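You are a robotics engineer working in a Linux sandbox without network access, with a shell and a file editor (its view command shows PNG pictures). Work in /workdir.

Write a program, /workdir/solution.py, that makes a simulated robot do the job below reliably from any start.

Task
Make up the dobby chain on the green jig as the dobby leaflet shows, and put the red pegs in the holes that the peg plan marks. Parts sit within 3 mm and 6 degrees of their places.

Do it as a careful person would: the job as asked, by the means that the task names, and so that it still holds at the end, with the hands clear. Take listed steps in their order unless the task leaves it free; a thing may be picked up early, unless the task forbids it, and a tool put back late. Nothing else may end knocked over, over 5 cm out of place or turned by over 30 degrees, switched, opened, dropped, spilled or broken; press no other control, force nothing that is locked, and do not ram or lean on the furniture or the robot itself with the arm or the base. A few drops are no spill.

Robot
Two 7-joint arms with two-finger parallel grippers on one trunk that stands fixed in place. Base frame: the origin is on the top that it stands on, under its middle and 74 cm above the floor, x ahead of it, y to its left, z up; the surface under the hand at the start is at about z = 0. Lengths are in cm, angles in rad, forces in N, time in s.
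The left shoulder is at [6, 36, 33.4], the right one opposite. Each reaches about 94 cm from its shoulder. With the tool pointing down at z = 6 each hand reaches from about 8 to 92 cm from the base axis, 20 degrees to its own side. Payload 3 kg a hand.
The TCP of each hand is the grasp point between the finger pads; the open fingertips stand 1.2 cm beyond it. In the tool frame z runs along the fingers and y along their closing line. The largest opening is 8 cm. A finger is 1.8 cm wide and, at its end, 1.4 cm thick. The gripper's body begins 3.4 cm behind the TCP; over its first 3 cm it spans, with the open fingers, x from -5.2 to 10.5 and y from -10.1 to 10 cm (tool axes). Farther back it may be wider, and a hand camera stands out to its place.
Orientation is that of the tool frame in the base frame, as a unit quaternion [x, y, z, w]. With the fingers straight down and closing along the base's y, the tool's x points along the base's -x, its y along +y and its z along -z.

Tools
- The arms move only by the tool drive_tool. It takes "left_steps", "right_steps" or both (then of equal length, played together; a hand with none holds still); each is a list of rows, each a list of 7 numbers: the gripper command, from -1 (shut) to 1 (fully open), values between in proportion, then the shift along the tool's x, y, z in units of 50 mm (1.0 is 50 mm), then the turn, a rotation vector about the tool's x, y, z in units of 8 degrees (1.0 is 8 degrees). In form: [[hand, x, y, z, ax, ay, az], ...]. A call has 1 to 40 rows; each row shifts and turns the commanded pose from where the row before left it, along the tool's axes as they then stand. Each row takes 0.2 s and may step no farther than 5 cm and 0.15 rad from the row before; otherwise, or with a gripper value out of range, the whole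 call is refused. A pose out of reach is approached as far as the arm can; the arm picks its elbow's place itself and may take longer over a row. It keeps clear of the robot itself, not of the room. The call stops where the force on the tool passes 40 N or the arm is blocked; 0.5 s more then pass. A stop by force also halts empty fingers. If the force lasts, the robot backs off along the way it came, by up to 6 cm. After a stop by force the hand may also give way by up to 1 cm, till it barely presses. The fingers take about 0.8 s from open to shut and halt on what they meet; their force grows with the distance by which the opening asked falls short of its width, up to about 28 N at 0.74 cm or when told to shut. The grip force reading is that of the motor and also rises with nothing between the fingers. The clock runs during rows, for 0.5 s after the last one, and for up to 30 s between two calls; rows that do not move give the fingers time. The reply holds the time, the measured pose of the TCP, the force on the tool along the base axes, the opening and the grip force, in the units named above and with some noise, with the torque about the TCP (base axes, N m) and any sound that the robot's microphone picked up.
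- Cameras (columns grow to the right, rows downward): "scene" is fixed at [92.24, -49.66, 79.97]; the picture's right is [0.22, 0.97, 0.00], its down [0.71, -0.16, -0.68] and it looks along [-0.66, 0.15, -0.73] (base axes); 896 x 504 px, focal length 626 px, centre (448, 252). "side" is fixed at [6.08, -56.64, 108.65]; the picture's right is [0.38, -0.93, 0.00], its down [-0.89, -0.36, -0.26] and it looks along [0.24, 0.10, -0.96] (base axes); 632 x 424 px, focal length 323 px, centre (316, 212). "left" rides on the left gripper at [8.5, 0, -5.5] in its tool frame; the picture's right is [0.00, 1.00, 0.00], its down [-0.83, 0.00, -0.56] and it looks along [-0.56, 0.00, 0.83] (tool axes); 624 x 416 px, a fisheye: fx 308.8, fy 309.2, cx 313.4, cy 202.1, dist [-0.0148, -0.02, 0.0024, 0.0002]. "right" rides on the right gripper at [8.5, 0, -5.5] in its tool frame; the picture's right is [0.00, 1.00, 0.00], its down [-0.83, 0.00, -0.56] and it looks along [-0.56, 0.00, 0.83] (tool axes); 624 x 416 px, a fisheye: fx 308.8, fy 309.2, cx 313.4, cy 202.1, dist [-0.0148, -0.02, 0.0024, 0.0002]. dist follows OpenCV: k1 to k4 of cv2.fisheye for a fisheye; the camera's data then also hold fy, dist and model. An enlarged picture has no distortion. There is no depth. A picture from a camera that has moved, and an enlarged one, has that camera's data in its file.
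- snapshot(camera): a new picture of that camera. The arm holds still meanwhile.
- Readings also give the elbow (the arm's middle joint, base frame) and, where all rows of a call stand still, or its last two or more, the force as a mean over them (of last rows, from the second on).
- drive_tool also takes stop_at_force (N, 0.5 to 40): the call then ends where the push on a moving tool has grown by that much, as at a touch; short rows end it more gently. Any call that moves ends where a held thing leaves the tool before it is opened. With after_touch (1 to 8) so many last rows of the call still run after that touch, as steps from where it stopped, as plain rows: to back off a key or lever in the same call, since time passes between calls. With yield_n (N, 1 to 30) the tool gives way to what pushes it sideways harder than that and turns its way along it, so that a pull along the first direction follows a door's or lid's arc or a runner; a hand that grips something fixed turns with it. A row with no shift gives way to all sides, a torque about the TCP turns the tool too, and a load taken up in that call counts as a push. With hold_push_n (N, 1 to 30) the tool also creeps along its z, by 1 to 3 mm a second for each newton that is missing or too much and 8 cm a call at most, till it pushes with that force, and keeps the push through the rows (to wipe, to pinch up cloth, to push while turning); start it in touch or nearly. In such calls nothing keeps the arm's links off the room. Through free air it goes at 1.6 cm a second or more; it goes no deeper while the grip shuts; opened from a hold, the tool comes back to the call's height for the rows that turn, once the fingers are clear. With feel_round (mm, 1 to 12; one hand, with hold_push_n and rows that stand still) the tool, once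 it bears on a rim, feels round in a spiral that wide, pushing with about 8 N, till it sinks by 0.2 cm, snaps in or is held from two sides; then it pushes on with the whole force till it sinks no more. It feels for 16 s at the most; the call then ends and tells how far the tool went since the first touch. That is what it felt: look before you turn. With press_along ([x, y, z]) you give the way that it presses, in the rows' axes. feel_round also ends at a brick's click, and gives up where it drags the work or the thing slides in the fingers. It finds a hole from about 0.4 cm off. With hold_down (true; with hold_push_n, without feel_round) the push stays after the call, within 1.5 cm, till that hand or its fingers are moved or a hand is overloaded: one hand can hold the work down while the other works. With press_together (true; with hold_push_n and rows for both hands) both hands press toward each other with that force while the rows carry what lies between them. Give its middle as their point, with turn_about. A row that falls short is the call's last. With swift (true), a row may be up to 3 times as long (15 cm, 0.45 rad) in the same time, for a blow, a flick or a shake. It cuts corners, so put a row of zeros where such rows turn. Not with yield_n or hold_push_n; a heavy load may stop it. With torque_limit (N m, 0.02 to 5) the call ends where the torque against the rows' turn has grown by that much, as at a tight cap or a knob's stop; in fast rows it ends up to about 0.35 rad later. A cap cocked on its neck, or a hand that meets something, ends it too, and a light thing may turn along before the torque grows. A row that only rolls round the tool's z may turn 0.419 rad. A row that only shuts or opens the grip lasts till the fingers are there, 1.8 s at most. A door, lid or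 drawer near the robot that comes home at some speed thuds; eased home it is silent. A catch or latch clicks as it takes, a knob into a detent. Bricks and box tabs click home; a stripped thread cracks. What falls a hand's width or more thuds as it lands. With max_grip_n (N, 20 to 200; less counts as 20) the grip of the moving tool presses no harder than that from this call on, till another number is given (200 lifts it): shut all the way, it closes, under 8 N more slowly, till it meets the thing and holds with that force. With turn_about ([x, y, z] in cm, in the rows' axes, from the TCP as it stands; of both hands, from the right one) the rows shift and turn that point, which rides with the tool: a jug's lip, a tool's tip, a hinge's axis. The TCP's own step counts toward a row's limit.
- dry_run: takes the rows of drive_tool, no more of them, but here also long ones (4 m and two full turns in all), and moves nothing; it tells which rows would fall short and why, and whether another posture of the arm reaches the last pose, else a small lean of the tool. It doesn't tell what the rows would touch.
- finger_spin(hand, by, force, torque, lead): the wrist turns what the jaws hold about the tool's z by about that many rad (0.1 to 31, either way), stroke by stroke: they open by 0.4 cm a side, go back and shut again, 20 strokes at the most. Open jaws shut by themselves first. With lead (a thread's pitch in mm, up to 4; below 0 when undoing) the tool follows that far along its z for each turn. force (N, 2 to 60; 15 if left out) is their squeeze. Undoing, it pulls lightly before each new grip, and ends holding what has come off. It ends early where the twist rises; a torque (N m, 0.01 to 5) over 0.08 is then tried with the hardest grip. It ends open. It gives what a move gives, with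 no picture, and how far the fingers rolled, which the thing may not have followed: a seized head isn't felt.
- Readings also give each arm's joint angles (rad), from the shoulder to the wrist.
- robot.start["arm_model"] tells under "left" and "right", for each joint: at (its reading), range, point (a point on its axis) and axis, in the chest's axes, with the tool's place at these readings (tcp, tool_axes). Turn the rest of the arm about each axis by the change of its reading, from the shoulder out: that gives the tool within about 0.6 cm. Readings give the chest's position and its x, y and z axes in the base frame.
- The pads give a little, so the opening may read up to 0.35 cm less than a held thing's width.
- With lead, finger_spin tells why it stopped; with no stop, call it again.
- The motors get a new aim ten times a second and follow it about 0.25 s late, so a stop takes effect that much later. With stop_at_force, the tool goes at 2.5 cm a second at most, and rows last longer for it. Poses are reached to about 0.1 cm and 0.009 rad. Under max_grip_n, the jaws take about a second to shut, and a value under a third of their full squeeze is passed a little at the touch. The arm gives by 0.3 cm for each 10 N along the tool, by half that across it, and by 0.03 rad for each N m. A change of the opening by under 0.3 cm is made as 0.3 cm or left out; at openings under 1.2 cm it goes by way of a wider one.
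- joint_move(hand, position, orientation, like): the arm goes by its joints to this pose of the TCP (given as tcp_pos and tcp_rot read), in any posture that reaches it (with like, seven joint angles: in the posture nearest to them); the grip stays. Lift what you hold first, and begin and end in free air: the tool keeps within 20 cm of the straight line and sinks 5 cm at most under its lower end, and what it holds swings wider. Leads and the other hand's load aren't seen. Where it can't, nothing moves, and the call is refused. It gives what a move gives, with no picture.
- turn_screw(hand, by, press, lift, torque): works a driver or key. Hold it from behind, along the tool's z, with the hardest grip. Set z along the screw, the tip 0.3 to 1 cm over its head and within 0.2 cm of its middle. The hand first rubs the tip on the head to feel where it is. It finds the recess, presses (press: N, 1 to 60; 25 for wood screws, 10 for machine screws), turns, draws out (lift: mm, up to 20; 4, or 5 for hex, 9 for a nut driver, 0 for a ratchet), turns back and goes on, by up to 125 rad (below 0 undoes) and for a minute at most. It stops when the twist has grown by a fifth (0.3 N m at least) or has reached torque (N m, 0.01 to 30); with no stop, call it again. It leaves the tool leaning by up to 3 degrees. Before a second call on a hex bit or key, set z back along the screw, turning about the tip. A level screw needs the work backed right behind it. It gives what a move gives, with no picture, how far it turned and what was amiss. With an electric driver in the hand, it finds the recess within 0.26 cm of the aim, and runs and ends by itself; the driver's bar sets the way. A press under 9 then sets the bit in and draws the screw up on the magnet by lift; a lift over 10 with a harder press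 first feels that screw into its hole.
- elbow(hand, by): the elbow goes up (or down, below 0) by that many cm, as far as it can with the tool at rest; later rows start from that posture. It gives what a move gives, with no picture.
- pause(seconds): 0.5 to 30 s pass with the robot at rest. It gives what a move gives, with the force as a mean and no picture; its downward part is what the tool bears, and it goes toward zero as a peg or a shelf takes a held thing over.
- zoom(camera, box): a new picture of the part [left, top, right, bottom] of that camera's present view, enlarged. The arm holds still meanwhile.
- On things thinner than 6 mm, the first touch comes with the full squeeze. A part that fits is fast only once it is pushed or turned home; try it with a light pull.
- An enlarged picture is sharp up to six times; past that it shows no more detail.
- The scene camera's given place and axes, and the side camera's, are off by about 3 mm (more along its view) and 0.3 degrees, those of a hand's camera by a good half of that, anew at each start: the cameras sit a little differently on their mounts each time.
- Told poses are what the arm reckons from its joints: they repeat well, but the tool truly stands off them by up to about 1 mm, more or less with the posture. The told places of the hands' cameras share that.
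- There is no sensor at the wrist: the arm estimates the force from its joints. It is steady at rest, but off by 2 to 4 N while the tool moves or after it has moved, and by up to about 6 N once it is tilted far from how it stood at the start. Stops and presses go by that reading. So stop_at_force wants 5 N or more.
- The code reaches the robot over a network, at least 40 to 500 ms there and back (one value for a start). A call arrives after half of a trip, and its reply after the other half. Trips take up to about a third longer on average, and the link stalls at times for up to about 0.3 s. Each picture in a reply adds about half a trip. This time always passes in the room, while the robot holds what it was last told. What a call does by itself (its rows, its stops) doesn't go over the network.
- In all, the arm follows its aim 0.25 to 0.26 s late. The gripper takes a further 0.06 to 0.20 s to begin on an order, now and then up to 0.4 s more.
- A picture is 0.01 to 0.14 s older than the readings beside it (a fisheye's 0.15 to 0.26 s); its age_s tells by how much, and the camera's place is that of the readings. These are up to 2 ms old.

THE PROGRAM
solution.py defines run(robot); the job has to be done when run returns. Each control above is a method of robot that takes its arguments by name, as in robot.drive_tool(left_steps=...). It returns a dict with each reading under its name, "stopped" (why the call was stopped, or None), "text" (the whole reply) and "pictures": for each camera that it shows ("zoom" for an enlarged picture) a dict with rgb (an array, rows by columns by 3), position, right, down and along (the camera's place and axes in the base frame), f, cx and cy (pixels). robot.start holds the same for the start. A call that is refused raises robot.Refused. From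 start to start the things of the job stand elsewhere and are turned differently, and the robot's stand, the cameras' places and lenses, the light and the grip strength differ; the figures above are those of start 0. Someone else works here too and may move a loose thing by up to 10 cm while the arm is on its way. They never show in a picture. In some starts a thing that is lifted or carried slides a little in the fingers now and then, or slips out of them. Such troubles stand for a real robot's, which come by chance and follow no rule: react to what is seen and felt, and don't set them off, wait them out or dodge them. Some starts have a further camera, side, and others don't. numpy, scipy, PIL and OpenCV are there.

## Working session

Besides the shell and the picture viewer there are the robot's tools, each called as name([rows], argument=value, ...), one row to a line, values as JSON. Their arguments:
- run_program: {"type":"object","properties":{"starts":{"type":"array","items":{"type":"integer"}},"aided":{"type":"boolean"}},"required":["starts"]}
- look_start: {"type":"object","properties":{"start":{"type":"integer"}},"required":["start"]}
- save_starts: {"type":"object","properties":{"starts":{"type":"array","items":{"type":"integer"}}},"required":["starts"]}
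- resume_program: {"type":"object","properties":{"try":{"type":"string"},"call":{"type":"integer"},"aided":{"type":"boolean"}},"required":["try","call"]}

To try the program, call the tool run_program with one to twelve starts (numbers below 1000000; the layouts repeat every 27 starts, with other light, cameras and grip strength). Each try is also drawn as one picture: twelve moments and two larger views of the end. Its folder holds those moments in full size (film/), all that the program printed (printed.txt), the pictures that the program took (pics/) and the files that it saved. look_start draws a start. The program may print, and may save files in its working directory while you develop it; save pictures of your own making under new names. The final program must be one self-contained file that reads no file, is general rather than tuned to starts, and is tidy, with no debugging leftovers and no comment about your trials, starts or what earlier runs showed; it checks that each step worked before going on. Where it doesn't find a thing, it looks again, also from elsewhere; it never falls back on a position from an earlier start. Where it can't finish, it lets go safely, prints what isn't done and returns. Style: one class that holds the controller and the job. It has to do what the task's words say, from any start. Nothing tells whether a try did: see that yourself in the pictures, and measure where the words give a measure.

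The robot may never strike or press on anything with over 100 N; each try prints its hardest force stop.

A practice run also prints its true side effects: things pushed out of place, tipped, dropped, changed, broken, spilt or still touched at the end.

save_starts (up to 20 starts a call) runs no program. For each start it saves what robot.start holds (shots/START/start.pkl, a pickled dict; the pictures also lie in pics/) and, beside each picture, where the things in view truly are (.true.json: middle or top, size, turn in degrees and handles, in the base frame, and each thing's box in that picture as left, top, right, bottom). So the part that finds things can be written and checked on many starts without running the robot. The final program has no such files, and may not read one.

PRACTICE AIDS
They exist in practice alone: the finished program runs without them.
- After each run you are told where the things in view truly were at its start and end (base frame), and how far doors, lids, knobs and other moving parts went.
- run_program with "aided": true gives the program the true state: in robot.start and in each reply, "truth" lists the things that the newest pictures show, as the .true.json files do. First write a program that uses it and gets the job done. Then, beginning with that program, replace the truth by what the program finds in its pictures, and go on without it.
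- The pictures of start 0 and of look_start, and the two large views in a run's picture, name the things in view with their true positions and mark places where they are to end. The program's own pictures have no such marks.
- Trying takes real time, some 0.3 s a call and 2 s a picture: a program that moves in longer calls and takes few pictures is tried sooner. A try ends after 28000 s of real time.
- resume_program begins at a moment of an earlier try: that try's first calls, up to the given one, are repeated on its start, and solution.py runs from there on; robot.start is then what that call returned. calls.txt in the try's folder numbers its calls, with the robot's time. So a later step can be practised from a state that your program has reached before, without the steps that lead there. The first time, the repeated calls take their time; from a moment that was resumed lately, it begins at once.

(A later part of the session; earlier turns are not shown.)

```bash
cd /workdir; cat src/60_motion.py src/65_seeing.py
```

```text
# ---------------------------------------------------------------- controller and job

class DobbyChain:
    """Drives the two arms and does the job. A step that fails raises RuntimeError."""

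    def __init__(self, robot):
        self.robot = robot
        self.reading = robot.start
        self.random = np.random.default_rng(0)
        self.opening = dict.fromkeys(HANDS, 8.0)
        self.load = dict.fromkeys(HANDS)
        self.camera_error = {hand: np.zeros(3) for hand in HANDS}
        self.cast = {}
        self.way_out = {hand: [] for hand in HANDS}
        self.active = "right"
        self.jig = None
        self.tall, self.low = [card_zone(-200, 200), block((-12, 75), (-200, 200), (0, 15))], []
        self.parts, self.places = [], []
        self.setbacks = []
        self.known = {}

    # ------------------------------------------------------------ readings and plain moves

    def call(self, control, **arguments):
        self.reading = {**self.reading, **getattr(self.robot, control)(**arguments)}
        return self.reading

    def tool(self, hand):
        pose = shift(*self.reading[f"{hand}_tcp_pos"])
        pose[:3, :3] = Rotation.from_quat(self.reading[f"{hand}_tcp_rot"]).as_matrix()
        return pose

    def posture(self, hand):
        return np.array(self.reading[f"{hand}_joint angles"])

    def width(self, hand):
        return self.reading[f"{hand}_width"]

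    def rows(self, hand, goal, step):
        """Rows of drive_tool for a straight line from where the tool is."""
        start = self.tool(hand)
        way, spin = difference(start, goal)
        count = int(max(np.linalg.norm(way) / step, np.linalg.norm(spin) / min(0.13, step / 8))) + 1
        poses = between(start, goal, count + 1)
        steps = inverse(poses[:-1]) @ poses[1:]
        turns = Rotation.from_matrix(steps[:, :3, :3]).as_rotvec(degrees=True)
        return np.c_[np.full(count, self.opening[hand] / 4 - 1), steps[:, :3, 3] / 5, turns / 8].tolist()

    def line(self, hand, goal, step=2.5, **guard):
        """Go straight to a pose; tells whether the hand got there."""
        rows = self.rows(hand, goal, step)
        for first in range(0, len(rows), 40):
            if self.call("drive_tool", **{f"{hand}_steps": rows[first:first + 40]}, **guard)["stopped"]:
                break
        way, spin = difference(self.tool(hand), goal)
        return np.linalg.norm(way) < 0.45 and np.linalg.norm(spin) < 0.05

    def set_fingers(self, hand, opening):
        self.opening[hand] = opening
        self.call("drive_tool", **{f"{hand}_steps": [[opening / 4 - 1, 0, 0, 0, 0, 0, 0]]})

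    # ------------------------------------------------------------ moves through the room

    def room(self, hand, postures, balls, other=None, close=False, opening=8.0):
        """Clearance to spare in each posture; below zero there is too little.

        balls stand for the hand with its load and other for the other arm, parked if left out.
        Close to the work less room will do, and the hand is checked apart.
        """
        frames = link_frames(hand, postures)
        arm = arm_points(frames)
        points = np.concatenate([arm[:, ARM_LINK > 1], carry(frames[:, 8], balls[:, :3])], 1)
        radii = np.r_[ARM_RADIUS[ARM_LINK > 1], balls[:, 3]]
        margin = 0.8 if close and other is not None else 2.3
        other = whole_arm(OTHER[hand], PARKED) if other is None else other
        palm = carry(frames[:, 8], COARSE_HAND[:, :3])
        gaps = box_distance(points, FIXTURES + AIRWAY + self.tall, 12) - radii
        return np.min([gaps[:, :-len(balls)].min(1) - 0.8 if close else gaps.min(1) - 1.5,
                       ball_gap(points, radii, other) - margin,
                       ball_gap(palm, COARSE_HAND[:, 3], other[np.flatnonzero(SHOULDER)]) - 4.3,
                       column_clearance(frames[:, 8], opening),
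                       self_clearance(frames, arm, palm)], 0)

    def bulk(self, hand):
        load = self.load[hand]
        return COARSE_HAND if load is None else laden(load.kind, load)

    def route(self, hand, goal, margin):
        """Postures from here to the goal with clear straight stretches between (RRT-Connect), or None."""
        start, balls = self.posture(hand), self.bulk(hand)
        other = whole_arm(OTHER[hand], self.posture(OTHER[hand]), self.bulk(OTHER[hand]))
        ends = self.room(hand, [start, goal], balls, other)

        def extend(first, second):
            path = np.linspace(first, second, int(np.abs(second - first).max() / 0.04) + 2)
            # Close to its ends a path needs no more room than they have.
            wanted = np.min([np.minimum(margin, spare - 0.3 + 2 * margin * np.abs(path - end).max(1))
                             for spare, end in zip(ends, (start, goal))], 0)
            blocked = np.flatnonzero(self.room(hand, path, balls, other) < wanted)
            return (second, True) if not len(blocked) else (path[max(blocked[0] - 2, 0)], False)

        def grow(tree, aim):
            branch = min(tree, key=lambda b: np.square(b[-1] - aim).sum())
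            reached, arrived = extend(branch[-1], aim)
            tree.append(branch + [reached])
            return arrived

        trees = [[start]], [[goal]]
        for attempt in range(600):
            near, far = trees[::1 if attempt % 2 else -1]
            if attempt:
                aim = start + (goal - start) * self.random.random()
                aim = aim + self.random.normal(0, min(0.15 + attempt / 60, 1.3), 7)
                grow(near, np.clip(aim, JOINT_RANGE[0] + 0.15, JOINT_RANGE[1] - 0.15))
            if grow(far, near[-1][-1]):
                break
        else:
            return None
        path = trees[0][-1] + trees[1][-1][-2::-1]
        if len(path) > 2:
            path = [q for pair in zip(path, path[1:]) for q in np.linspace(*pair, 4)[:-1]] + [goal]
        kept = [0]
        while kept[-1] < len(path) - 1:
            later = range(len(path) - 1, kept[-1] + 1, -1)
            kept.append(next((n for n in later if extend(path[kept[-1]], path[n])[1]), kept[-1] + 1))
        return [path[n] for n in kept[1:]]

    def hop(self, hand, goal, halvings=4):
        """One straight stretch in joint space; tells whether the arm came to lie as asked.

        The stretch is halved while the tool would swing wide or dip, or the move is refused.
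        """
        start = self.posture(hand)
        tools = link_frames(hand, np.linspace(start, goal, 9))[:, 8]
        points, span = tools[:, :3, 3], np.abs(goal - start).max()
        swing = np.linalg.norm(points - np.linspace(points[0], points[-1], 9), axis=1).max()
        dip = points[[0, -1], 2].min() - points[:, 2].min()
        if not (swing < 14 and dip < 3 and span < 2.8 and self.joint_move(hand, tools[-1], goal)):
            if halvings and span > 0.25:
                return all(self.hop(hand, end, halvings - 1) for end in ((start + goal) / 2, goal))
            if span < 0.5:
                self.line(hand, tools[-1])
        astray = np.linalg.norm(whole_arm(hand, self.posture(hand)) - whole_arm(hand, goal), axis=1)
        return astray[np.argmax(ARM_LINK == 3):].max() < 4

    def joint_move(self, hand, tool, posture):
        """Tells whether the robot took the move."""
        try:
            reading = self.call("joint_move", hand=hand, position=tool[:3, 3].tolist(), like=posture.tolist(),
                                orientation=Rotation.from_matrix(tool[:3, :3]).as_quat().tolist())
        except self.robot.Refused:
            return False
        if reading["stopped"]:
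            raise RuntimeError(f"the {hand} arm was stopped on its way")
        return True

    def travel(self, hand, goal, alone=True):
        """Take an arm to a posture; unless the two work together, the other one parks first."""
        if alone:
            self.travel(OTHER[hand], PARKED, alone=False)
            self.active = hand
        if np.abs(self.posture(hand) - goal).max() < (0.2 if goal is PARKED else 0.005):
            return
        for margin in (1.5, 1.0, 2.5, 0.5, 1.5):
            path = self.route(hand, goal, margin)
            if path and all(self.hop(hand, posture) for posture in path):
                return
        raise RuntimeError(f"the {hand} arm did not get where it was sent")

    def free_postures(self, hand, tool, balls, other=None):
        """Postures for this tool pose that a long move may end in, the easiest first."""
        postures = postures_for(hand, tool)
        if len(postures):
            postures = postures[self.room(hand, postures, balls, other) > 0.5]
        return postures[np.argsort(awkwardness(postures) + 0.15 * np.abs(postures - self.posture(hand)).max(1))]

    # ------------------------------------------------------------ looking

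    def raw_picture(self, hand, point=None, radius=None):
        """A picture from a hand at rest, enlarged to this radius round a point if one is given."""
        self.call("pause", seconds=0.5)
        if point is None:
            return make_view(self.call("snapshot", camera=hand)["pictures"][hand])
        lens, camera = make_view(self.robot.start["pictures"][hand]), self.tool(hand) @ CAMERA_MOUNT
        lens.origin, lens.axes = camera[:3, 3], camera[:3, :3].T
        size = np.array(lens.rgb.shape[1::-1])
        half = np.clip(lens.focal[0] * radius / np.linalg.norm(point - lens.origin), 52, 170)
        centre = np.clip(project(lens, point), half + 1, size - half - 1)
        corners = np.r_[centre - half, centre + half].round().astype(int).tolist()
        return make_view(self.call("zoom", camera=hand, box=corners)["pictures"]["zoom"])

    def develop(self, hand, view, tool):
        view.origin = view.origin - tool[:3, :3] @ self.camera_error[hand]
        view.smooth = cv2.GaussianBlur(view.rgb.astype(np.float32), (0, 0), 0.7)
        view.maps = colour_maps(view.rgb, self.cast[hand])
        view.blocks = hand_blocks(tool, self.width(hand))
        view.balls = np.vstack([whole_arm(OTHER[hand], self.posture(OTHER[hand])),
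                                whole_arm(hand, self.posture(hand))[:24]])
        return view

    def picture(self, hand, point=None, radius=None):
        view = self.raw_picture(hand, point, radius)
        return self.develop(hand, view, self.tool(hand))

    def face(self, point, distance, leans=(0, 15, 30), sides=range(0, 360, 45), hands=None):
        """Point the camera of whichever hand gets there easily at a spot; returns that hand."""
        point = np.array(point, float)
        tools = camera_poses(point, distance, leans, sides)
        for some, hand in product((tools[:5], tools[5:]), hands or (self.active, OTHER[self.active])):
            for tool in some:
                for posture in self.free_postures(hand, tool, COARSE_HAND)[:1]:
                    arms = np.vstack([whole_arm(OTHER[hand], PARKED), whole_arm(hand, posture)[:len(ARM_BALLS)]])
                    blind = hidden((tool @ CAMERA_MOUNT)[:3, 3], point[None], FIXTURES[1:], arms)[0]
                    if awkwardness(posture)[0] < 2.5 and not blind:
                        self.travel(hand, posture)
                        if self.opening[hand] < 8:
                            self.set_fingers(hand, 8.0)
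                        return hand
        return None

    def views_of(self, *aims):
        """Pictures for aims of a point, a distance, an enlargement's radius and perhaps leans and sides."""
        views = []
        for point, distance, radius, *bearing in aims:
            hand = self.face(point, distance, *bearing)
            if hand:
                views.append(self.picture(hand, np.array(point) if radius else None, radius))
        return views

    def calibrate(self, hand):
        """Learn a camera's colour cast from the table and its place from the finger pads."""
        shots = []
        for x, y in ((26, 0), (26, -12), (30, -24)):
            if self.face(carry(MIRROR[hand], [(x, y, 0)])[0], 36, hands=[hand]):
                shots.append((self.raw_picture(hand), self.tool(hand)))
        if not shots:
            raise RuntimeError(f"the {hand} camera can't be brought over the table")
        self.cast[hand] = np.median([table_hue(view.rgb) for view, _ in shots], 0)
        for view, tool in shots:
            self.develop(hand, view, tool)
            view.origin, view.axes = carry(inverse(tool), [view.origin])[0], view.axes @ tool[:3, :3]
            view.blocks = view.balls = ()
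        pads = fit([view for view, _ in shots], np.eye(4), PADS, (0.3, 0.3, 0.3, 0, 0, 0), (0.6, 0.25, 0.12))
        if pads.quality > 0.35:
            self.camera_error[hand] = pads.pose[:3, 3]

    def locate_jig(self):
        for y in (-22, 10, -45):
            rough = find_jig(self.views_of(((30, y, 0), 60, None)))
            if rough is not None:
                top = rough[:3, 3] + (0, 0, 1.8)
                views = self.views_of((top, 30, None), (top, 30, 15))
                found = fit(views, rough, MODELS["jig"], (1, 1, 0, 0, 0, 3), (1.5, 0.5, 0.2))
                if found.quality > 0.35:
                    return found.pose
        raise RuntimeError("the green jig was not found")

    def read_plan(self, plan):
        middle = carry(plan, PLAN_MARKS).mean(0)
        front = np.degrees(np.arctan2(plan[1, 0], plan[0, 0])) + 180
        for distance, side in ((34, 0), (40, 15), (30, -15)):
            for view in self.views_of((middle, distance, 14, (50, 40, 30), (front + side, front - 20, front + 20))):
                found = fit([view], plan, MODELS["plan"], (0.5, 0.5, 0, 0, 0, 2), (1.0, 0.4))
                marks = read_marks(view, found.pose)
                if marks is not None:
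                    return marks
        raise RuntimeError("the peg plan could not be read")

    def obstacles(self, but=()):
        """Boxes for the table and everything on it but some parts."""
        parts = [b for part in self.parts if not any(part is other for other in but)
                 for b in moved(part.pose, BODIES[part.kind])]
        return FIXTURES + self.tall + self.low + parts

    def supports(self):
        lags = [b for part in self.parts if part.kind == "lag" for b in moved(part.pose, [box(np.eye(4), LAG_HALF)])
                if abs(part.pose[2, 2]) > 0.9]
        return [b for b in self.low if b.half[:2].min() > 1.05] + lags

    def blind_spot_views(self, views, xs, ys):
        """Further pictures, of what these views leave unseen within some limits."""
        grid = chart(views, xs, ys, 1.0, FIXTURES[1:] + self.tall)
        blind = (sum(grid.weights) < 0.5) & (box_distance(grid.points + (0, 0, 2), FIXTURES[1:] + self.tall) > 1)
        more = []
        for _ in range(10):
            if not blind.any():
                break
            spot = grid.points.reshape(-1, 3)[np.argmax(blind * ndimage.uniform_filter(1.0 * blind, 7))]
            blind &= np.linalg.norm(grid.points - spot, axis=-1) > 5
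            for view in self.views_of((spot + (0, 0, 1), 32, None, (0, 15, 30, 42))):
                blind &= chart([view], xs, ys, 1.0, FIXTURES[1:] + self.tall).weights[0] < 0.3
                more.append(view)
        return more

    def survey(self, margin):
        """Look over the table, so much beyond the usual, and list the parts on it and in the chain."""
        x, y = self.jig[:2, 3]
        spots = carry(self.jig, np.c_[SURVEY_SPOTS, np.zeros(len(SURVEY_SPOTS))])
        spots[:, :2] += self.random.uniform(-3, 3, 2)
        views = self.views_of(*[(spot, 34, None) for spot in spots])
        cards = find_cards(views, self.jig)
        if len(cards) == len(CARD_SIZES):
            self.tall = [b for name, pose in cards.items() for b in moved(pose, BODIES[name])] + neighbours(y)
        xs, ys = (x - 31 - margin, x + 19 + margin), (y - 53 - margin, y + 46 + margin)
        views += self.blind_spot_views(views, xs, ys)
        self.low = moved(self.jig, BODIES["jig"])
        self.low += [b for pose in find_racks(views, self.jig) for b in moved(pose, BODIES["rack"])]
        if not self.places:
            if "plan" not in cards:
                raise RuntimeError("the peg plan was not found")
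            self.places = chain_places(self.jig, self.read_plan(cards["plan"]))
        filled = [part.place for part in self.parts if part.place]
        self.parts = []
        for kind in KINDS:
            places = [place for place in self.places if place.kind == kind]
            boxes = self.obstacles()[1:]
            grid = chart(views, np.add(xs, (-5, 10)), np.add(ys, (-4, 6)), 0.3 if kind == "lag" else 0.2, boxes,
                         self.supports())
            label = moved(self.jig, [block((-11.4, -8.6), (-10.5, 10.5), (-1, 3))] if kind == "link" else [])
            poses = [place.pose for place in places] + resting_poses(grid, kind, len(places) + 3, label)
            reaches = (1.5, 0.7, 0.3) if kind == "lag" else (0.7, 0.3)
            matches = [match(facing(views, pose, boxes), kind, pose, (0.5, 0.5, 0.15, 0, 0, 8), reaches, boxes)
                       for pose in poses]
            for found in distinct(kind, matches, len(places)):
                place = next((place for place in filled if place.kind == kind and sits_in(place, found.pose)), None)
                plain = found.quality > 0.45 and found.pose[2, 2] > 0.9 and lowest(kind, found.pose) < 0.3
                pose = settled(kind, found.pose, self.supports()) if place is None else place.pose
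                self.parts.append(Record(kind=kind, pose=pose, place=place, certain=plain or place is not None))
        for part in [part for part in self.parts if not part.certain]:
            self.inspect(part)

    def inspect(self, part):
        """Look closely, from three sides, at how a part lies; forget it if it isn't there."""
        kind, (x, y, z) = part.kind, part.pose[:3, 3]
        distance, radius = (30, 13) if kind == "lag" else (22, 4)
        views = self.views_of(*[((x, y, z), distance, radius, *bearing) for bearing in (
            ((0, 15, 30),), ((32, 20), (90, 45, 135)), ((32, 20), (-90, -45, -135)))])
        boxes = self.obstacles(but=[part])[1:]
        span = radius + 1
        supports = [b for b in self.supports() if not np.allclose(b.pose, part.pose)]
        grid = chart(views, (x - span, x + span), (y - span, y + span), 0.2, boxes, supports)
        poses = [part.pose] + [pose for pose in resting_poses(grid, kind, 2) if np.hypot(*pose[:2, 3] - (x, y)) < 2]
        level = [match(views, kind, pose, (0.5, 0.5, 0.1, 0, 0, 12), (1.0, 0.6, 0.4), boxes) for pose in poses]
        askew = [match(views, kind, found.pose, (0.5, 0.5, 0.5, 15, 15, 12), (1.0, 0.6, 0.4), boxes) for found in level]
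        for found in askew:
            propped = clearance(found.pose, PART_BALLS[kind], boxes) < 0.3 and lowest(kind, found.pose) > -0.3
            found.quality *= 0.85 * propped
        best = distinct(kind, level + askew, 1)
        if not best:
            self.parts = [other for other in self.parts if other is not part]
            return
        part.pose, part.certain = settled(kind, best[0].pose, supports), True
        part.place = next((place for place in self.open_places(kind) if sits_in(place, part.pose)), None)

    def open_places(self, kind):
        return [place for place in self.places
                if place.kind == kind and not any(part.place is place for part in self.parts)]
```

```bash
cd /workdir; cat src/70_planning.py src/80_job.py
```

```text
    # ------------------------------------------------------------ choosing how to move a part

    def stance(self, hand, kind, option, boxes):
        """A tool option with the way in to it and a posture to start from, or None."""
        tool, bulk = option.tool, laden(kind, option.grasp)
        if not len(postures_for(hand, tool)):
            return None
        over = shift(z=3.8) @ tool
        rise = max(HOVER_HEIGHT - (carry(over, bulk[:, :3])[:, 2] - bulk[:, 3]).min(), 2.5)
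        balls = hand_balls(option.opening)
        slants = [np.zeros(2), unit((self.jig - tool)[:2, 3]), 1.3 * unit((tool - MIRROR[hand] @ ARM_BASE)[:2, 3])]
        for slant in slants + ([-unit(tool[:2, 2])] if tool[2, 2] > -0.97 else []):
            hover = shift(*rise * slant, rise) @ over
            path = np.concatenate([between(hover, over, 3), between(over, tool, 3)[1:]])
            if clearance(path[:-1], balls, boxes).min() < 0:
                continue
            starts = self.free_postures(hand, hover, bulk)
            starts = postures = np.vstack([starts[:3], starts[3::len(starts) // 6 + 1]])
            for pose in path[[1, 2, 4]]:
                postures = follow(hand, postures, pose)
                reached = np.isfinite(postures[:, 0])
                if reached.any():
                    reached[reached] = self.room(hand, postures[reached], PALM_BALLS, close=True,
                                                 opening=option.opening + 1) > 0
                starts, postures = starts[reached], postures[reached]
            if len(starts):
                strain = np.maximum(awkwardness(starts), awkwardness(postures))
                return Record(**vars(option), hand=hand, over=over, hover=hover, posture=starts[strain.argmin()],
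                              strain=0.5 * strain.min())
        return None

    def cheapest(self, hands, kind, options, boxes, onward=None):
        """The best stance among the options; onward prices what follows it, None meaning no way."""
        def guess(hand, option):
            shunned = sum(failed == hand and np.abs(tool - option.tool)[:3, :3].max() < 0.3
                          and np.abs(tool - option.tool).max() < 1.5 for failed, tool in self.setbacks)
            return (option.cost + option.grasp.penalty + reach_cost(hand, option.tool)
                    + 0.3 * (hand != self.active) + 3 * shunned)

        found, barred = [], set()
        ranked = sorted(((guess(*pair), *pair) for pair in product(hands, options)), key=lambda entry: entry[0])
        for price, hand, option in ranked[:500]:
            if len(found) >= 5 or any(price > best.price - 1.0 for best in found):
                break
            stance = (hand, id(option.grasp)) not in barred and self.stance(hand, kind, option, boxes)
            if stance:
                rest = onward(hand, option.grasp) if onward else Record(price=0.0)
                if rest is None:
                    barred.add((hand, id(option.grasp)))
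                else:
                    stance.price = price + stance.strain + rest.price
                    found.append(stance)
        return min(found, key=lambda best: best.price, default=None)

    def way_on(self, hand, kind, grasp, way):
        """The plan for going on in one of the WAYS with a part held like this, or None."""
        key = hand, id(grasp), way
            planner = {"seat": self.plan_seat, "pass": self.plan_pass, "rest": self.plan_rest}[way]
            self.known[key] = planner(hand, kind, grasp)

    def plan_seat(self, hand, kind, grasp):
        places = self.open_places(kind)
        boxes = self.obstacles(but=[part for part in self.parts if part.kind == kind and not part.place])
        options = tool_options(kind, grasp, np.array([place.pose for place in places]), boxes, 0.3)
        for option in options:
            option.place = places[option.number]
        return self.cheapest([hand], kind, options, boxes)

    def plan_rest(self, hand, kind, grasp):
        """How to lay a part on a clear spot of the table, as far as may be where both arms reach."""
        boxes = self.obstacles()
        rests = [rest for _, _, rests in RESTS[kind] for rest in rests if lowest(kind, rest) > -0.1]
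        poses = np.array([self.jig @ shift(x, y) @ turn("z", yaw) @ rest for rest in rests
                          for x, y, yaw in lattice(range(-12, 9, 4), range(-48, 37, 4), (0, 90))])
        poses = poses[clearance(poses, PART_BALLS[kind], boxes[1:]) > 3.5]
        distances = np.linalg.norm(poses[:, :2, 3] - (34, 0), axis=1)
        nearest = np.argsort(distances)[:12 * len(rests)]
        options = tool_options(kind, grasp, poses[nearest], boxes, 0.3)
        for option in options:
            option.pose = poses[nearest[option.number]]
            option.cost += 0.1 * distances[nearest[option.number]]
        return self.cheapest([hand], kind, options, boxes)

    def plan_pass(self, giver, kind, held):
        for grasp in GRASPS[kind]:
            tools = second_grasps(kind, held, grasp) if grasp.pose[2, 2] < -0.5 else ()
            rest = len(tools) and self.way_on(OTHER[giver], kind, grasp, "seat")
            for taken in tools if rest else ():
                meeting = self.meeting(giver, kind, held, taken)
                if meeting:
                    meeting.grasp = Record(pose=taken, width=grasp.width)
                    meeting.price = grasp.penalty + rest.price
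                    return meeting
        return None

    def meeting(self, giver, kind, held, taken):
        """Postures of both arms from which a part can pass from one to the other, or None."""
        taker, bulk = OTHER[giver], laden(kind, held)
        spots = [(36, np.clip(self.jig[1, 3] + side, -14, 20), z) for side, z in ((24, 24), (-24, 24), (24, 34))]
        for pose in meeting_poses(giver, held.pose, taken, spots):
            giving, taking = pose @ held.pose, pose @ taken
            for offer in self.free_postures(giver, giving, bulk)[:1]:
                arm = whole_arm(giver, offer, bulk)
                for wait in self.free_postures(taker, taking @ shift(z=-STAND_OFF), COARSE_HAND, arm)[:1]:
                    take, leave = follow(taker, wait, taking), follow(giver, offer, giving @ shift(z=-STAND_OFF))
                    strain = awkwardness(np.vstack([offer, wait, take, leave]))
                    if np.all(strain < 4) and min(
                            self.room(taker, take, COARSE_HAND, arm[:len(ARM_BALLS)], close=True),
                            self.room(giver, offer, COARSE_HAND, whole_arm(taker, take)[:len(ARM_BALLS)], close=True),
                            self.room(giver, leave, COARSE_HAND, whole_arm(taker, take), close=True)) > 0:
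                        return Record(offer=offer, wait=wait)
        return None

    def plan_pick(self, part, way, boxes):
        grasps = [grasp for grasp in GRASPS[part.kind] if way != "seat" or grasp.pose[2, 2] < -0.5]
        best = None
        for wriggles, enough in zip(WRIGGLES[:3 if way == "rest" else 2], (0, 0.4, 0.1)):
            if best is None or best.gap < enough:
                options = [option for grasp, wriggle in product(grasps, wriggles)
                           for option in tool_options(part.kind, grasp, part.pose[None], boxes, 0.0, wriggle)]
                best = self.cheapest(HANDS, part.kind, options, boxes,
                                     lambda hand, grasp: self.way_on(hand, part.kind, grasp, way))
        return best

    def chain_to_come(self, kinds):
        return [b for kind in kinds for place in self.open_places(kind) for b in moved(place.pose, BODIES[kind])]

    def stranded(self):
        """A loose part that the growing chain would put out of reach and how to move it now, or None."""
        self.known = {}
        loose = [part for part in self.parts if not part.place]
        for part in loose:
            earlier = KINDS[:KINDS.index(part.kind)]
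            if box_distance(part.pose[None, :3, 3], self.chain_to_come(earlier))[0] > 12:
                continue
            soon = self.obstacles(but=[part] + [other for other in loose if other.kind in earlier])
            late = self.obstacles(but=loose) + self.chain_to_come([*earlier, part.kind])
            if not (self.plan_pick(part, "seat", soon + self.chain_to_come(earlier))
                    or self.plan_pick(part, "rest", late)):
                stance = self.plan_pick(part, "rest", self.obstacles(but=[part]))
                if stance:
                    return part, stance
        return None

    def next_pick(self, kind):
        """The loose part to take next and how.

        What lies on the jig or has to be reached over it goes first, then parts that need a slanted or
        endwise grasp while there is still room round their places; hemmed-in parts and hand-overs wait.
        """
        def turn_of(plan):
            part, stance = plan
            spot = part.pose[None, :3, 3]
            on_jig = spot[0, 2] > 2 and box_distance(spot, moved(self.jig, BODIES["jig"][:1]))[0] < 4
            failures = sum(np.linalg.norm(tool[:2, 3] - spot[0, :2]) < 2.5 for _, tool in self.setbacks)
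            urgent = clearance(stance.tool, PALM_BALLS, self.chain_to_come([kind])) < 0.5
            return (stance.cost - 0.7 * stance.grasp.penalty + 0.3 * (stance.hand != self.active)
                    - 10 * on_jig - 6 * urgent + 3 * failures)

        self.known = {}
        loose = [part for part in self.parts if part.kind == kind and not part.place]
        if not loose:
            raise RuntimeError(f"no loose {kind} is to be seen")
        for way in WAYS:
            plans = [(part, self.plan_pick(part, way, self.obstacles(but=[part]))) for part in loose]
            plans = [plan for plan in plans if plan[1]]
            if plans:
                return min(plans, key=turn_of)
        raise RuntimeError(f"no way was found to take hold of a {kind}")

    # ------------------------------------------------------------ handling a part

    def holds(self, hand):
        return self.load[hand] is not None and self.width(hand) > 0.5

    def must(self, hand, goal, step=2.5, **guard):
        if not self.line(hand, goal, step, **guard):
            raise RuntimeError(f"the {hand} hand was stopped on its way")

    def back_off(self, hand):
        """Leave the work along the way that the hand came."""
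        while self.way_out[hand]:
            self.line(hand, self.way_out[hand].pop(0), 1.5)

    def grip(self, hand, kind, pose, width):
        """Shut the fingers on a part that is believed to be at this pose."""
        self.set_fingers(hand, 0.0)
        if abs(self.width(hand) - width) > 0.35:
            found = self.width(hand)
            self.set_fingers(hand, min(max(found, width) + 0.6, 8.0))
            raise RuntimeError(f"the {hand} hand closed on {found:.1f} cm instead of a {kind}")
        self.load[hand] = Record(kind=kind, pose=inverse(pose) @ self.tool(hand), width=width, penalty=0.0)

    def release(self, hand, slack):
        self.set_fingers(hand, min(self.width(hand) + slack, 8.0))
        self.load[hand] = None

    def held(self, hand):
        return self.tool(hand) @ inverse(self.load[hand].pose)

    def gauge(self, hand, view=None):
        """Check that the part is still held, and measure in a picture how it sits in the fingers."""
        load = self.load[hand]
        if view is None:
            view = self.picture(hand, *(() if load.kind == "lag" else (self.held(hand)[:3, 3], 3.5)))
        if not self.holds(hand):
            raise RuntimeError(f"a {load.kind} slipped out of the {hand} hand")
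        found = held_part(view, self.tool(hand), load)
        if found is not None:
            load.pose = inverse(found) @ self.tool(hand)

    def pick(self, part, stance):
        hand, kind = stance.hand, part.kind
        self.travel(hand, stance.posture)
        if self.opening[hand] < 8:
            self.set_fingers(hand, 8.0)
        view = self.picture(hand, *(() if kind == "lag" else (part.pose[:3, 3], 5)))
        found = match([view], kind, part.pose, (0.4, 0.4, 0, 0, 0, 5), (0.8, 0.3, 0.15), self.obstacles(but=[part])[1:])
        if found.quality < 0.3:
            raise RuntimeError(f"a {kind} is no longer where it was seen")
        moved_by = found.pose @ inverse(part.pose)
        tool, over = moved_by @ stance.tool, moved_by @ stance.over
        self.set_fingers(hand, stance.opening + stance.gap)
        self.way_out[hand] = [over, stance.hover]
        self.must(hand, over)
        self.must(hand, tool, 0.4, stop_at_force=8)
        self.grip(hand, kind, tool @ stance.skew @ inverse(tool) @ found.pose, stance.grasp.width)
        self.parts = [other for other in self.parts if other is not part]
        self.back_off(hand)
        self.gauge(hand)

    def hand_over(self, giver, meeting):
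        taker, load = OTHER[giver], self.load[giver]
        self.travel(giver, meeting.offer)
        planned = self.held(giver)
        self.gauge(giver)
        way, spin = difference(planned, self.held(giver))
        if np.linalg.norm(way) > 0.5 or np.linalg.norm(spin) > 0.2:
            return giver
        self.set_fingers(taker, meeting.grasp.width + 1.2)
        self.travel(taker, meeting.wait, alone=False)
        tool = self.held(giver) @ meeting.grasp.pose
        self.way_out[taker] = [tool @ shift(z=-STAND_OFF)]
        self.must(taker, tool @ shift(z=-3))
        self.must(taker, tool, 0.4, stop_at_force=8)
        self.grip(taker, load.kind, self.held(giver), meeting.grasp.width)
        self.way_out[taker], self.way_out[giver] = [], [self.tool(giver) @ shift(z=-STAND_OFF)]
        self.release(giver, 1.0)
        self.back_off(giver)
        self.travel(giver, PARKED, alone=False)
        self.gauge(taker)
        return taker

    def sight(self, hand, place, target):
        """Where the held part has to end, from one picture of it and of its place.

        The target stands as it is where the picture shows too little of the holes.
        """
        kind = place.kind
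        view = self.picture(hand, *(() if kind == "lag" else ((self.held(hand) + target)[:3, 3] / 2, 5.5)))
        self.gauge(hand, view)
        boxes = [b for part in self.parts if part.kind != "lag" for b in moved(part.pose, BODIES[part.kind])]
        boxes += moved(self.held(hand), BODIES[kind])
        planned, seen = [], []
        for slot, spot in place.holes:
            lag = fit([view], slot, LAG_TOP, (0.2, 0.2, 0.1, 0, 0, 0.4), (0.5, 0.2, 0.08), boxes)
            if lag.count > 20:
                if lag.quality < 0.25:
                    raise RuntimeError("a lag is not to be seen in its slot")
                planned.append(carry(slot, [spot])[0])
                seen.append(carry(lag.pose, [spot])[0])
        if seen:
            yaw = np.arcsin(np.cross(unit(planned[-1] - planned[0]), unit(seen[-1] - seen[0]))[2])
            target = shift(*np.mean(seen, 0) - np.mean(planned, 0)) @ place.pose @ turn("z", np.degrees(yaw))
        return aligned(kind, target, self.held(hand))

    def insert(self, hand, stance):
        place, load = stance.place, self.load[hand]
        kind, depth = place.kind, SEAT_DEPTH[place.kind]
        self.travel(hand, stance.posture)
        target = self.sight(hand, place, place.pose)
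        way, spin = difference(stance.tool, target @ load.pose)
        if np.linalg.norm(way) > 0.8 or np.linalg.norm(spin) > 0.2:
            return False
        self.way_out[hand] = [shift(z=3.8) @ target @ load.pose, stance.hover]
        self.must(hand, self.way_out[hand][0])
        for _ in range(3):
            self.must(hand, shift(z=depth + 0.6) @ target @ load.pose, 0.5, stop_at_force=10)
            target = self.sight(hand, place, target)
            self.line(hand, shift(z=depth + 0.2) @ target @ load.pose, 0.2, stop_at_force=8)
            self.line(hand, shift(z=-0.3) @ target @ load.pose, 0.2, stop_at_force=8)
            if self.held(hand)[2, 3] - target[2, 3] > 0.4 * depth:
                self.call("drive_tool", **{f"{hand}_steps": [[-1, 0, 0, 0, 0, 0, 0]] * 4}, hold_push_n=8, feel_round=4,
                          press_along=(-self.tool(hand)[2, :3]).tolist())
            if self.held(hand)[2, 3] - target[2, 3] < 0.4 * depth:
                break
        else:
            raise RuntimeError(f"a {kind} would not go into its place")
        self.way_out[hand][0] = shift(z=3.8) @ self.tool(hand)
        self.release(hand, 0.4 if kind == "lag" else 0.55)
        self.back_off(hand)
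        self.set_fingers(hand, 8.0)
        view = self.picture(hand, *(() if kind == "lag" else (target[:3, 3], 4)))
        found = match([view], kind, target, (0.15, 0.15, 0.15, 0, 0, 1), (0.6, 0.25, 0.12), self.obstacles()[1:])
        if found.quality < 0.25 or not sits_in(place, found.pose):
            raise RuntimeError(f"a {kind} does not sit in its place")
        self.parts.append(Record(kind=kind, pose=place.pose, place=place, certain=True))
        return True

    def rest(self, hand, here=False):
        """Lay the held part on a clear spot of the table, or failing that right below the hand."""
        kind = self.load[hand].kind
        stance = None if here else self.plan_rest(hand, kind, self.load[hand])
        self.way_out[hand] = [self.tool(hand)]
        if stance:
            self.travel(hand, stance.posture)
            self.way_out[hand] = [stance.over, stance.hover]
            self.line(hand, stance.over, 1.0, stop_at_force=8)
        self.line(hand, shift(z=-lowest(kind, self.held(hand)) - 0.15) @ self.tool(hand), 0.25, stop_at_force=6)
        pose = settled(kind, self.held(hand), self.supports())
        self.release(hand, 1.0)
        self.back_off(hand)
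        self.parts.append(Record(kind=kind, pose=pose, place=None, certain=True))

    def deliver(self, hand):
        """Seat the held part, by way of the other hand where its grasp won't do, or rest it for a new grasp."""
        for _ in range(5):
            load, self.known = self.load[hand], {}
            seat = self.way_on(hand, load.kind, load, "seat")
            meeting = None if seat else self.way_on(hand, load.kind, load, "pass")
            if meeting:
                hand = self.hand_over(hand, meeting)
            elif not seat:
                break
            elif self.insert(hand, seat):
                return
        self.rest(hand)

    # ------------------------------------------------------------ the job

    def clear_hands(self, here=False):
        """Come away from the work and put down whatever the hands hold."""
        for hand in HANDS:
            if self.load[hand] and not self.holds(hand):
                self.release(hand, 1.2)
            self.back_off(hand)
        for hand in HANDS:
            if self.load[hand]:
                self.rest(hand, here)

    def prepare(self):
        for hand in HANDS:
            tool = self.tool(hand)
            if tool[0, 3] > 30 and tool[2, 3] < 38 and not self.cast:
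                self.line(hand, shift(-4, 0, 42 - tool[2, 3]) @ tool, 4)
        for hand in reversed(HANDS):
            if hand not in self.cast:
                self.calibrate(hand)
        self.jig = self.locate_jig()

    def move(self, part, stance, finish):
        """Pick a part and finish with it; a grasp that comes to grief is shunned from then on."""
        self.setbacks.append((stance.hand, stance.tool))
        self.pick(part, stance)
        finish(stance.hand)
        self.setbacks.pop()

    def make_chain(self):
        """Fill the open places in the leaflet's order: lags, links, pegs."""
        for _ in range(3):
            plan = self.stranded()
            if not plan:
                break
            self.move(*plan, self.rest)
        for kind in KINDS:
            picks = 2 * len(self.open_places(kind)) + 1
            while self.open_places(kind):
                if not picks:
                    raise RuntimeError(f"new grasps bring no {kind} nearer to its place")
                picks -= 1
                self.move(*self.next_pick(kind), self.deliver)

    def missing(self):
        return {kind: len(self.open_places(kind)) for kind in KINDS if self.open_places(kind)}

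    def work(self):
        """Survey and build in turns, till a survey finds the chain complete or nothing helps."""
        fewest, patience = np.inf, 0
        while patience < 6:
            patience += 1
            try:
                self.clear_hands()
                if self.jig is None:
                    self.prepare()
                self.survey(8 if self.places and len(self.parts) < len(self.places) else 0)
                if not self.missing():
                    break
                if sum(self.missing().values()) < fewest:
                    fewest, patience = sum(self.missing().values()), 0
                self.make_chain()
            except (RuntimeError, self.robot.Refused) as trouble:
                print(f"Setback: {trouble}.")
        for here in (False, True):
            try:
                self.clear_hands(here)
                for hand in (self.active, OTHER[self.active]):
                    self.travel(hand, PARKED, alone=False)
                break
            except (RuntimeError, self.robot.Refused) as trouble:
                print(f"Setback while parking: {trouble}.")
        if not self.places:
            print("Not done: the chain was not begun.")
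        elif self.missing():
            print("Not done, still to be placed:", ", ".join(f"{n} {kind}(s)" for kind, n in self.missing().items()))
        else:
            print("The chain is made up and pegged.")


def run(robot):
    DobbyChain(robot).work()
```

```bash
cd /workdir; cat dev/p3.py; echo ------; cat dev/p6.py; echo -----; cat dev/d3.py; echo ----; cat dev/dbg.py; ls runs | tail -15
```

```text
exec(open('/workdir/dev/p2.py').read().split("if __name__")[0])
s,x,y=int(sys.argv[1]),float(sys.argv[2]),float(sys.argv[3])
c=state(s); part=min(c.parts,key=lambda p:np.hypot(*p.pose[:2,3]-(x,y))); kind=part.kind
for p in c.parts:
    if KINDS.index(p.kind)<KINDS.index(kind): p.place=c.open_places(p.kind)[0]; p.pose=p.place.pose
c.parts=[p for p in c.parts if p.kind!=kind or p is part]
print(part.pose[:3].round(2).tolist())
boxes=c.obstacles(but=[part]); O=[o for g in GRASPS[kind] for r in WRIGGLES[2] for o in tool_options(kind,g,part.pose[None],boxes,0,r)]
print(len(O),'options')
for h in HANDS:
    ik=[o for o in O if len(postures_for(h,o.tool))]; best=[]
    for o in ik:
        q=postures_for(h,o.tool); best.append(c.room(h,q,PALM_BALLS,close=True,opening=o.grasp.width+1.3).max())
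    ok=[o for o,b in zip(ik,best) if b>0]; S=[o for o in ok if c.stance(h,kind,o,boxes)]
    print(h,'ik',len(ik),'room',len(ok),max(best,default=None),'stance',len(S),sorted({(desc(kind,o.grasp),*[int(bool(c.way_on(h,kind,o.grasp,n))) for n in WAYS]) for o in S[:25]}))
if len(sys.argv)>4:
  h=sys.argv[4]
  for o in O:
    q=postures_for(h,o.tool)
    if not len(q): continue
    r=c.room(h,q,PALM_BALLS,close=True,opening=o.grasp.width+1.3)
    if r.max()<-0.3: continue
    b=q[r.argmax()]; txt=f"{desc(kind,o.grasp)} z{o.tool[:3,2]} x{o.tool[:3,0]} {r.max():.1f} {b} |"
    for dz in (2,3.8,6,8,10):
        b=follow(h,b,shift(z=dz)@o.tool)[0]
        if np.isnan(b[0]): txt+=' nan'; break
        txt+=f" {c.room(h,[b],PALM_BALLS,close=True,opening=o.grasp.width+1.3)[0]:.1f}/{c.room(h,[b],laden(kind,o.grasp))[0]:.1f}"
    print(txt)
------
exec(open('/workdir/dev/p2.py').read().split("if __name__")[0])
s,x,y=int(sys.argv[1]),float(sys.argv[2]),float(sys.argv[3])
c=state(s); part=min(c.parts,key=lambda p:np.hypot(*p.pose[:2,3]-(x,y))); kind=part.kind
boxes=c.obstacles(but=[p for p in c.parts if KINDS.index(p.kind)<=KINDS.index(kind)])
for g in GRASPS[kind]:
    T=(part.pose@SPINS[kind]@g.pose); T=T[T[:,2,2]<-.5]
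    if not len(T): continue
    B=hand_balls(g.width+SLACK)
    cc=column_clearance(T,g.width+1.3); cl=clearance(T,B,boxes); n=np.argmax(np.minimum(cc,cl))
    if min(cc[n],cl[n])<-1.6: continue
    k=np.argmin([clearance(T[n],B,[b]) for b in boxes]); j=np.argmin(box_distance(carry(T[n],B[:,:3]),[boxes[k]])-B[:,3])
    print(desc(kind,g),f"{g.penalty:.1f} column {cc[n]:.2f} boxes {cl[n]:.2f}",T[n,:3,3],T[n,:3,2],boxes[k].pose[:3,3],B[j])
-----
exec(open('/workdir/dev/data.py').read())
exec(''.join(open(f).read() for f in sorted(glob.glob('/workdir/src/[6-8]*.py'))))
_C={}
def runlog(name):
    if name not in _C:
        f=open(f'/workdir/runs/{name}/views.pkl','rb'); L=Record(views={},fits=[],states=[])
        while True:
            try: k,d=pickle.load(f)
            except Exception: break
            if k=='view': L.views[d['n']]=d
            elif k=='fit': L.fits.append(Record(**d))
            else: L.states.append(d)
        _C[name]=L
    return _C[name]
def view(name,n):
    v=Record(**runlog(name).views[n]); v.rgb=np.ascontiguousarray(cv2.imdecode(v.jpg,1)[...,::-1])
    v.smooth=cv2.GaussianBlur(v.rgb.astype(np.float32),(0,0),0.7); v.maps=colour_maps(v.rgb,v.cast)
    v.blocks=hand_blocks(v.tool,v.width)
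    return v
def restore(name,n):
    d=[s for s in runlog(name).states if s['n']<=n][-1]; c=DobbyChain(Record(start=d['reading'])); vars(c).update(d); return c
def draw(v,pose,model,im=None,col=(0,255,255),sc=1,boxes=()):
    if im is None: im=cv2.resize(v.rgb,None,fx=sc,fy=sc,interpolation=cv2.INTER_CUBIC)
    P,N,O=outline(v,pose,model,boxes)
    for a,b in (project(v,P)+.5)*sc-.5: cv2.circle(im,(int(round(a*8)),int(round(b*8))),8,col,-1,cv2.LINE_AA,3)
    return im
def model_of(n): return LAG_TOP if n=='top' else PADS if n=='pads' else MODELS[n]
def crop(im,c,r):
    im=cv2.copyMakeBorder(im,r,r,r,r,cv2.BORDER_CONSTANT); x,y=np.clip(np.round(c).astype(int),0,np.array(im.shape[1::-1])-2*r); return im[y:y+2*r,x:x+2*r]
----


# ================================================================ development add-on
import pickle, time, traceback
np.set_printoptions(precision=2, suppress=True, linewidth=200)
DBG = Record(n=0, out=None, views=None, truth={}, me=None, shots=0, deep=0, stops=[])


def log(*a):
    print(f"[{DBG.n}]", *a, file=DBG.out, flush=True)


def brief(pose):
    return f"{pose[:3, 3]} z{pose[:3, 2]} yaw{np.degrees(np.arctan2(pose[1, 0], pose[0, 0])):.1f}"


_call = DobbyChain.call
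def call(self, control, **arguments):
    DBG.n += 1
    try:
        r = _call(self, control, **arguments)
    except self.robot.Refused as e:
        log("!! refused", control, e, np.array(arguments.get("like", [])), self.posture(arguments.get("hand", "right"))); raise
    hand = arguments.get("hand") or arguments.get("camera") or ("left" if "left_steps" in arguments else "right")
    if control in ("drive_tool", "joint_move"):
        extra = {k: v for k, v in arguments.items() if k in ("stop_at_force", "feel_round")}
        log("   ", control[:5], hand, len(arguments.get(hand + "_steps", [])), extra or "", np.array(r[hand + "_tcp_pos"]), "w", r[hand + "_width"],
            "F", np.array(r[hand + "_contact_force"]), "t", r["time"], r["stopped"] or "")
        if "short" in r["text"]:
            log("!! short", r["text"][r["text"].index("short") - 40:][:200])
        if r["stopped"] and not extra:
            DBG.stops.append((DBG.n, r["stopped"][:50]))
    if control in ("zoom", "snapshot"):
        DBG.truth = r.get("truth", [])
    return r
DobbyChain.call = call

_develop = DobbyChain.develop
def develop(self, hand, view, tool):
    view = _develop(self, hand, view, tool)
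    view.n = DBG.n
    d = {k: v for k, v in vars(view).items() if k not in ("maps", "smooth", "rgb")}
    d.update(hand=hand, tool=tool, cast=self.cast[hand], truth=DBG.truth, width=self.width(hand), error=self.camera_error[hand], load=self.load[hand],
             jpg=cv2.imencode(".jpg", view.rgb[..., ::-1], [cv2.IMWRITE_JPEG_QUALITY, 96, cv2.IMWRITE_JPEG_SAMPLING_FACTOR, cv2.IMWRITE_JPEG_SAMPLING_FACTOR_444])[1])
    pickle.dump(("view", d), DBG.views); DBG.views.flush()
    return view
DobbyChain.develop = develop

NAMES = {"lag": "dobby lag", "link": "brass link", "peg": "dobby peg"}
def versus(kind, pose):
    near = [t for t in DBG.truth if t["name"] == NAMES[kind] and np.linalg.norm(np.array(t["centre"]) - pose[:3, 3]) < 2]
    t = min(near, key=lambda t: np.linalg.norm(np.array(t["centre"]) - pose[:3, 3]), default=None)
    return "" if t is None else f"| err {pose[:3, 3] - t['centre']} tyaw {t.get('yaw')} ttilt {t.get('tilt')}"

_fit = fit
def fit(views, pose, model, freedom, reaches, boxes=(), axes=np.eye(3)):
    r = _fit(views, pose, model, freedom, reaches, boxes, axes)
    if not DBG.deep:
        name = next((k for k, m in MODELS.items() if m is model), "top" if model is LAG_TOP else "pads")
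        way, spin = difference(pose, r.pose)
        log("  fit", name, f"q{r.quality:.2f} n{r.count} moved", way, np.degrees(spin), versus(name, r.pose) if name in NAMES else "")
        pickle.dump(("fit", dict(n=DBG.n, views=[getattr(v, "n", -1) for v in views], name=name, pose=pose, freedom=freedom, reaches=reaches, boxes=boxes, axes=axes, result=r.pose)), DBG.views)
    return r

def wrap(name, before=None, after=None, deep=False):
    inner = getattr(DobbyChain, name)
    def outer(self, *a, **k):
        log(name, before(self, *a) if before else "")
        t = time.process_time(); DBG.deep += deep
        try:
            r = inner(self, *a, **k)
        except RuntimeError as e:
            log("!!", name, e); raise
        finally:
            DBG.deep -= deep
        if after:
            log(name, f"done {time.process_time() - t:.1f}s", after(self, r, *a))
        return r
    setattr(DobbyChain, name, outer)

def keep(self):
    pickle.dump(("state", dict(n=DBG.n, **{k: getattr(self, k) for k in ("jig", "tall", "low", "parts", "places", "load", "active", "cast", "camera_error")},
                               reading={k: v for k, v in self.reading.items() if k != "pictures"})), DBG.views); DBG.views.flush()
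    return ""

def listing(self, *a):
    keep(self)
    return "".join(f"\n      {p.kind} {brief(p.pose)} {'SEATED' if p.place else ''}" for p in self.parts)

def plan(st):
    return f"{st.hand} w{st.grasp.width} pitch{np.degrees(np.arccos(np.clip(-st.grasp.pose[2, 2], -1, 1))):.0f} gap{st.gap:.2f} tool {brief(st.tool)}"

wrap("calibrate", lambda s, h: h, lambda s, r, h: f"{s.cast[h]} {s.camera_error[h]}")
wrap("locate_jig", None, lambda s, r: brief(r))
wrap("read_plan", None, lambda s, r, p: r.astype(int).tolist())
wrap("blind_spot_views", None, lambda s, r, *a: len(r))
wrap("survey", None, listing, deep=True)
wrap("inspect", lambda s, p: f"{p.kind} {brief(p.pose)}", lambda s, r, p: f"{brief(p.pose)} {versus(p.kind, p.pose)}")
wrap("next_pick", lambda s, k: k + keep(s), lambda s, r, k: brief(r[0].pose) + " " + plan(r[1]))
wrap("pick")
wrap("gauge", None, lambda s, r, h, *a: f"tool in part {brief(s.load[h].pose)}")
wrap("hand_over", lambda s, *a: keep(s))
wrap("insert", lambda s, h, st: f"{st.place.pose[:3, 3]} {plan(st)}" + keep(s), lambda s, r, *a: r)
wrap("sight", None, lambda s, r, h, p, t: f"target-place {(r - p.pose)[:3, 3]} held-target {(s.held(h) - r)[:3, 3]}")
wrap("rest", lambda s, h, *a: h + keep(s), lambda s, r, h, *a: brief(s.parts[-1].pose))
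wrap("stranded", lambda s: keep(s), lambda s, r: r and brief(r[0].pose) + " " + plan(r[1]))


_route = DobbyChain.route
def route(self, hand, goal, margin):
    r = _route(self, hand, goal, margin)
    if r is None:
        log("!! no route", hand, margin, self.posture(hand), goal, self.posture(OTHER[hand])); keep(self)
    return r
DobbyChain.route = route


def run(robot):
    DBG.out, DBG.views = open("dbg.txt", "w"), open("views.pkl", "wb")
    me = DobbyChain(robot)
    try:
        me.work()
    except Exception:
        print(traceback.format_exc()[-900:])
    print("calls", DBG.n, "time", me.reading["time"], "cpu", round(time.process_time()), "stops", DBG.stops[:3], *[f"{k}:{open('dbg.txt').read().count(k)}" for k in ("feel_round", "refused", "no route", "] hand_over", "] survey done")])
    DBG.out.close(); DBG.views.close()
020_start2
021_start2
022_start3
023_start11
023_start13
023_start14
023_start15
023_start16
023_start17
023_start18
023_start19
023_start20
023_start21
023_start23
023_start6
```

```bash
cd /workdir; for s in 13 18 23; do echo == $s; grep '!!' runs/023_start$s/dbg.txt | cut -c1-140 | grep -v 'no route' | head -20; done
```

```text
== 13
[218] !! pick the left hand closed on 0.0 cm instead of a link
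[329] !! gauge a link slipped out of the left hand
[329] !! pick a link slipped out of the left hand
[486] !! gauge a link slipped out of the right hand
[486] !! pick a link slipped out of the right hand
[678] !! next_pick no loose link is to be seen
[745] !! next_pick no way was found to take hold of a link
[792] !! next_pick no way was found to take hold of a link
[843] !! next_pick no way was found to take hold of a link
[858] !! survey the left arm did not get where it was sent
[920] !! next_pick no way was found to take hold of a link
[986] !! next_pick no way was found to take hold of a link
[1043] !! next_pick no way was found to take hold of a link
== 18
[122] !! gauge a lag slipped out of the right hand
[122] !! pick a lag slipped out of the right hand
[292] !! refused joint_move it found no way there; nothing moved [ 0.62  1.01  0.91  1.51 -0.57  1.08 -1.71] [ 0.65  0.65  0.59  1.68 -0.42 
[294] !! refused joint_move it found no way there; nothing moved [ 0.62  1.01  0.91  1.51 -0.57  1.08 -1.71] [ 0.64  0.83  0.74  1.59 -0.49 
[448] !! refused joint_move it found no way there; nothing moved [-0.63 -0.18  0.56  2.91 -2.55 -0.19 -0.64] [-0.56 -0.09  0.35  2.77 -1.76 
[539] !! refused joint_move it found no way there; nothing moved [ 0.58 -0.   -0.05  2.76  0.06  0.36 -0.83] [ 0.22 -0.07 -0.35  2.58 -1.87 
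[540] !! refused joint_move it found no way there; nothing moved [ 0.4  -0.04 -0.2   2.67 -0.91 -0.   -1.48] [ 0.22 -0.07 -0.35  2.58 -1.87 
[744] !! next_pick no way was found to take hold of a peg
[783] !! next_pick no way was found to take hold of a peg
[820] !! next_pick no way was found to take hold of a peg
[858] !! next_pick no way was found to take hold of a peg
[896] !! next_pick no way was found to take hold of a peg
[935] !! next_pick no way was found to take hold of a peg
[982] !! next_pick no way was found to take hold of a peg
[1020] !! next_pick no way was found to take hold of a peg
== 23
[172] !! pick the right hand was stopped on its way
[260] !! gauge a lag slipped out of the right hand
[260] !! pick a lag slipped out of the right hand
[278] !! survey the right arm did not get where it was sent
[503] !! gauge a link slipped out of the left hand
[503] !! pick a link slipped out of the left hand
[622] !! insert the right arm was stopped on its way
[830] !! next_pick no way was found to take hold of a link
[926] !! next_pick no way was found to take hold of a link
[1030] !! next_pick no way was found to take hold of a link
[1182] !! next_pick no way was found to take hold of a link
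[1265] !! next_pick no way was found to take hold of a link
[1346] !! next_pick no way was found to take hold of a link
[1429] !! next_pick no way was found to take hold of a link
[1508] !! next_pick no way was found to take hold of a link
[1521] !! survey the right arm did not get where it was sent
[1604] !! next_pick no way was found to take hold of a link
[1685] !! next_pick no way was found to take hold of a link
```

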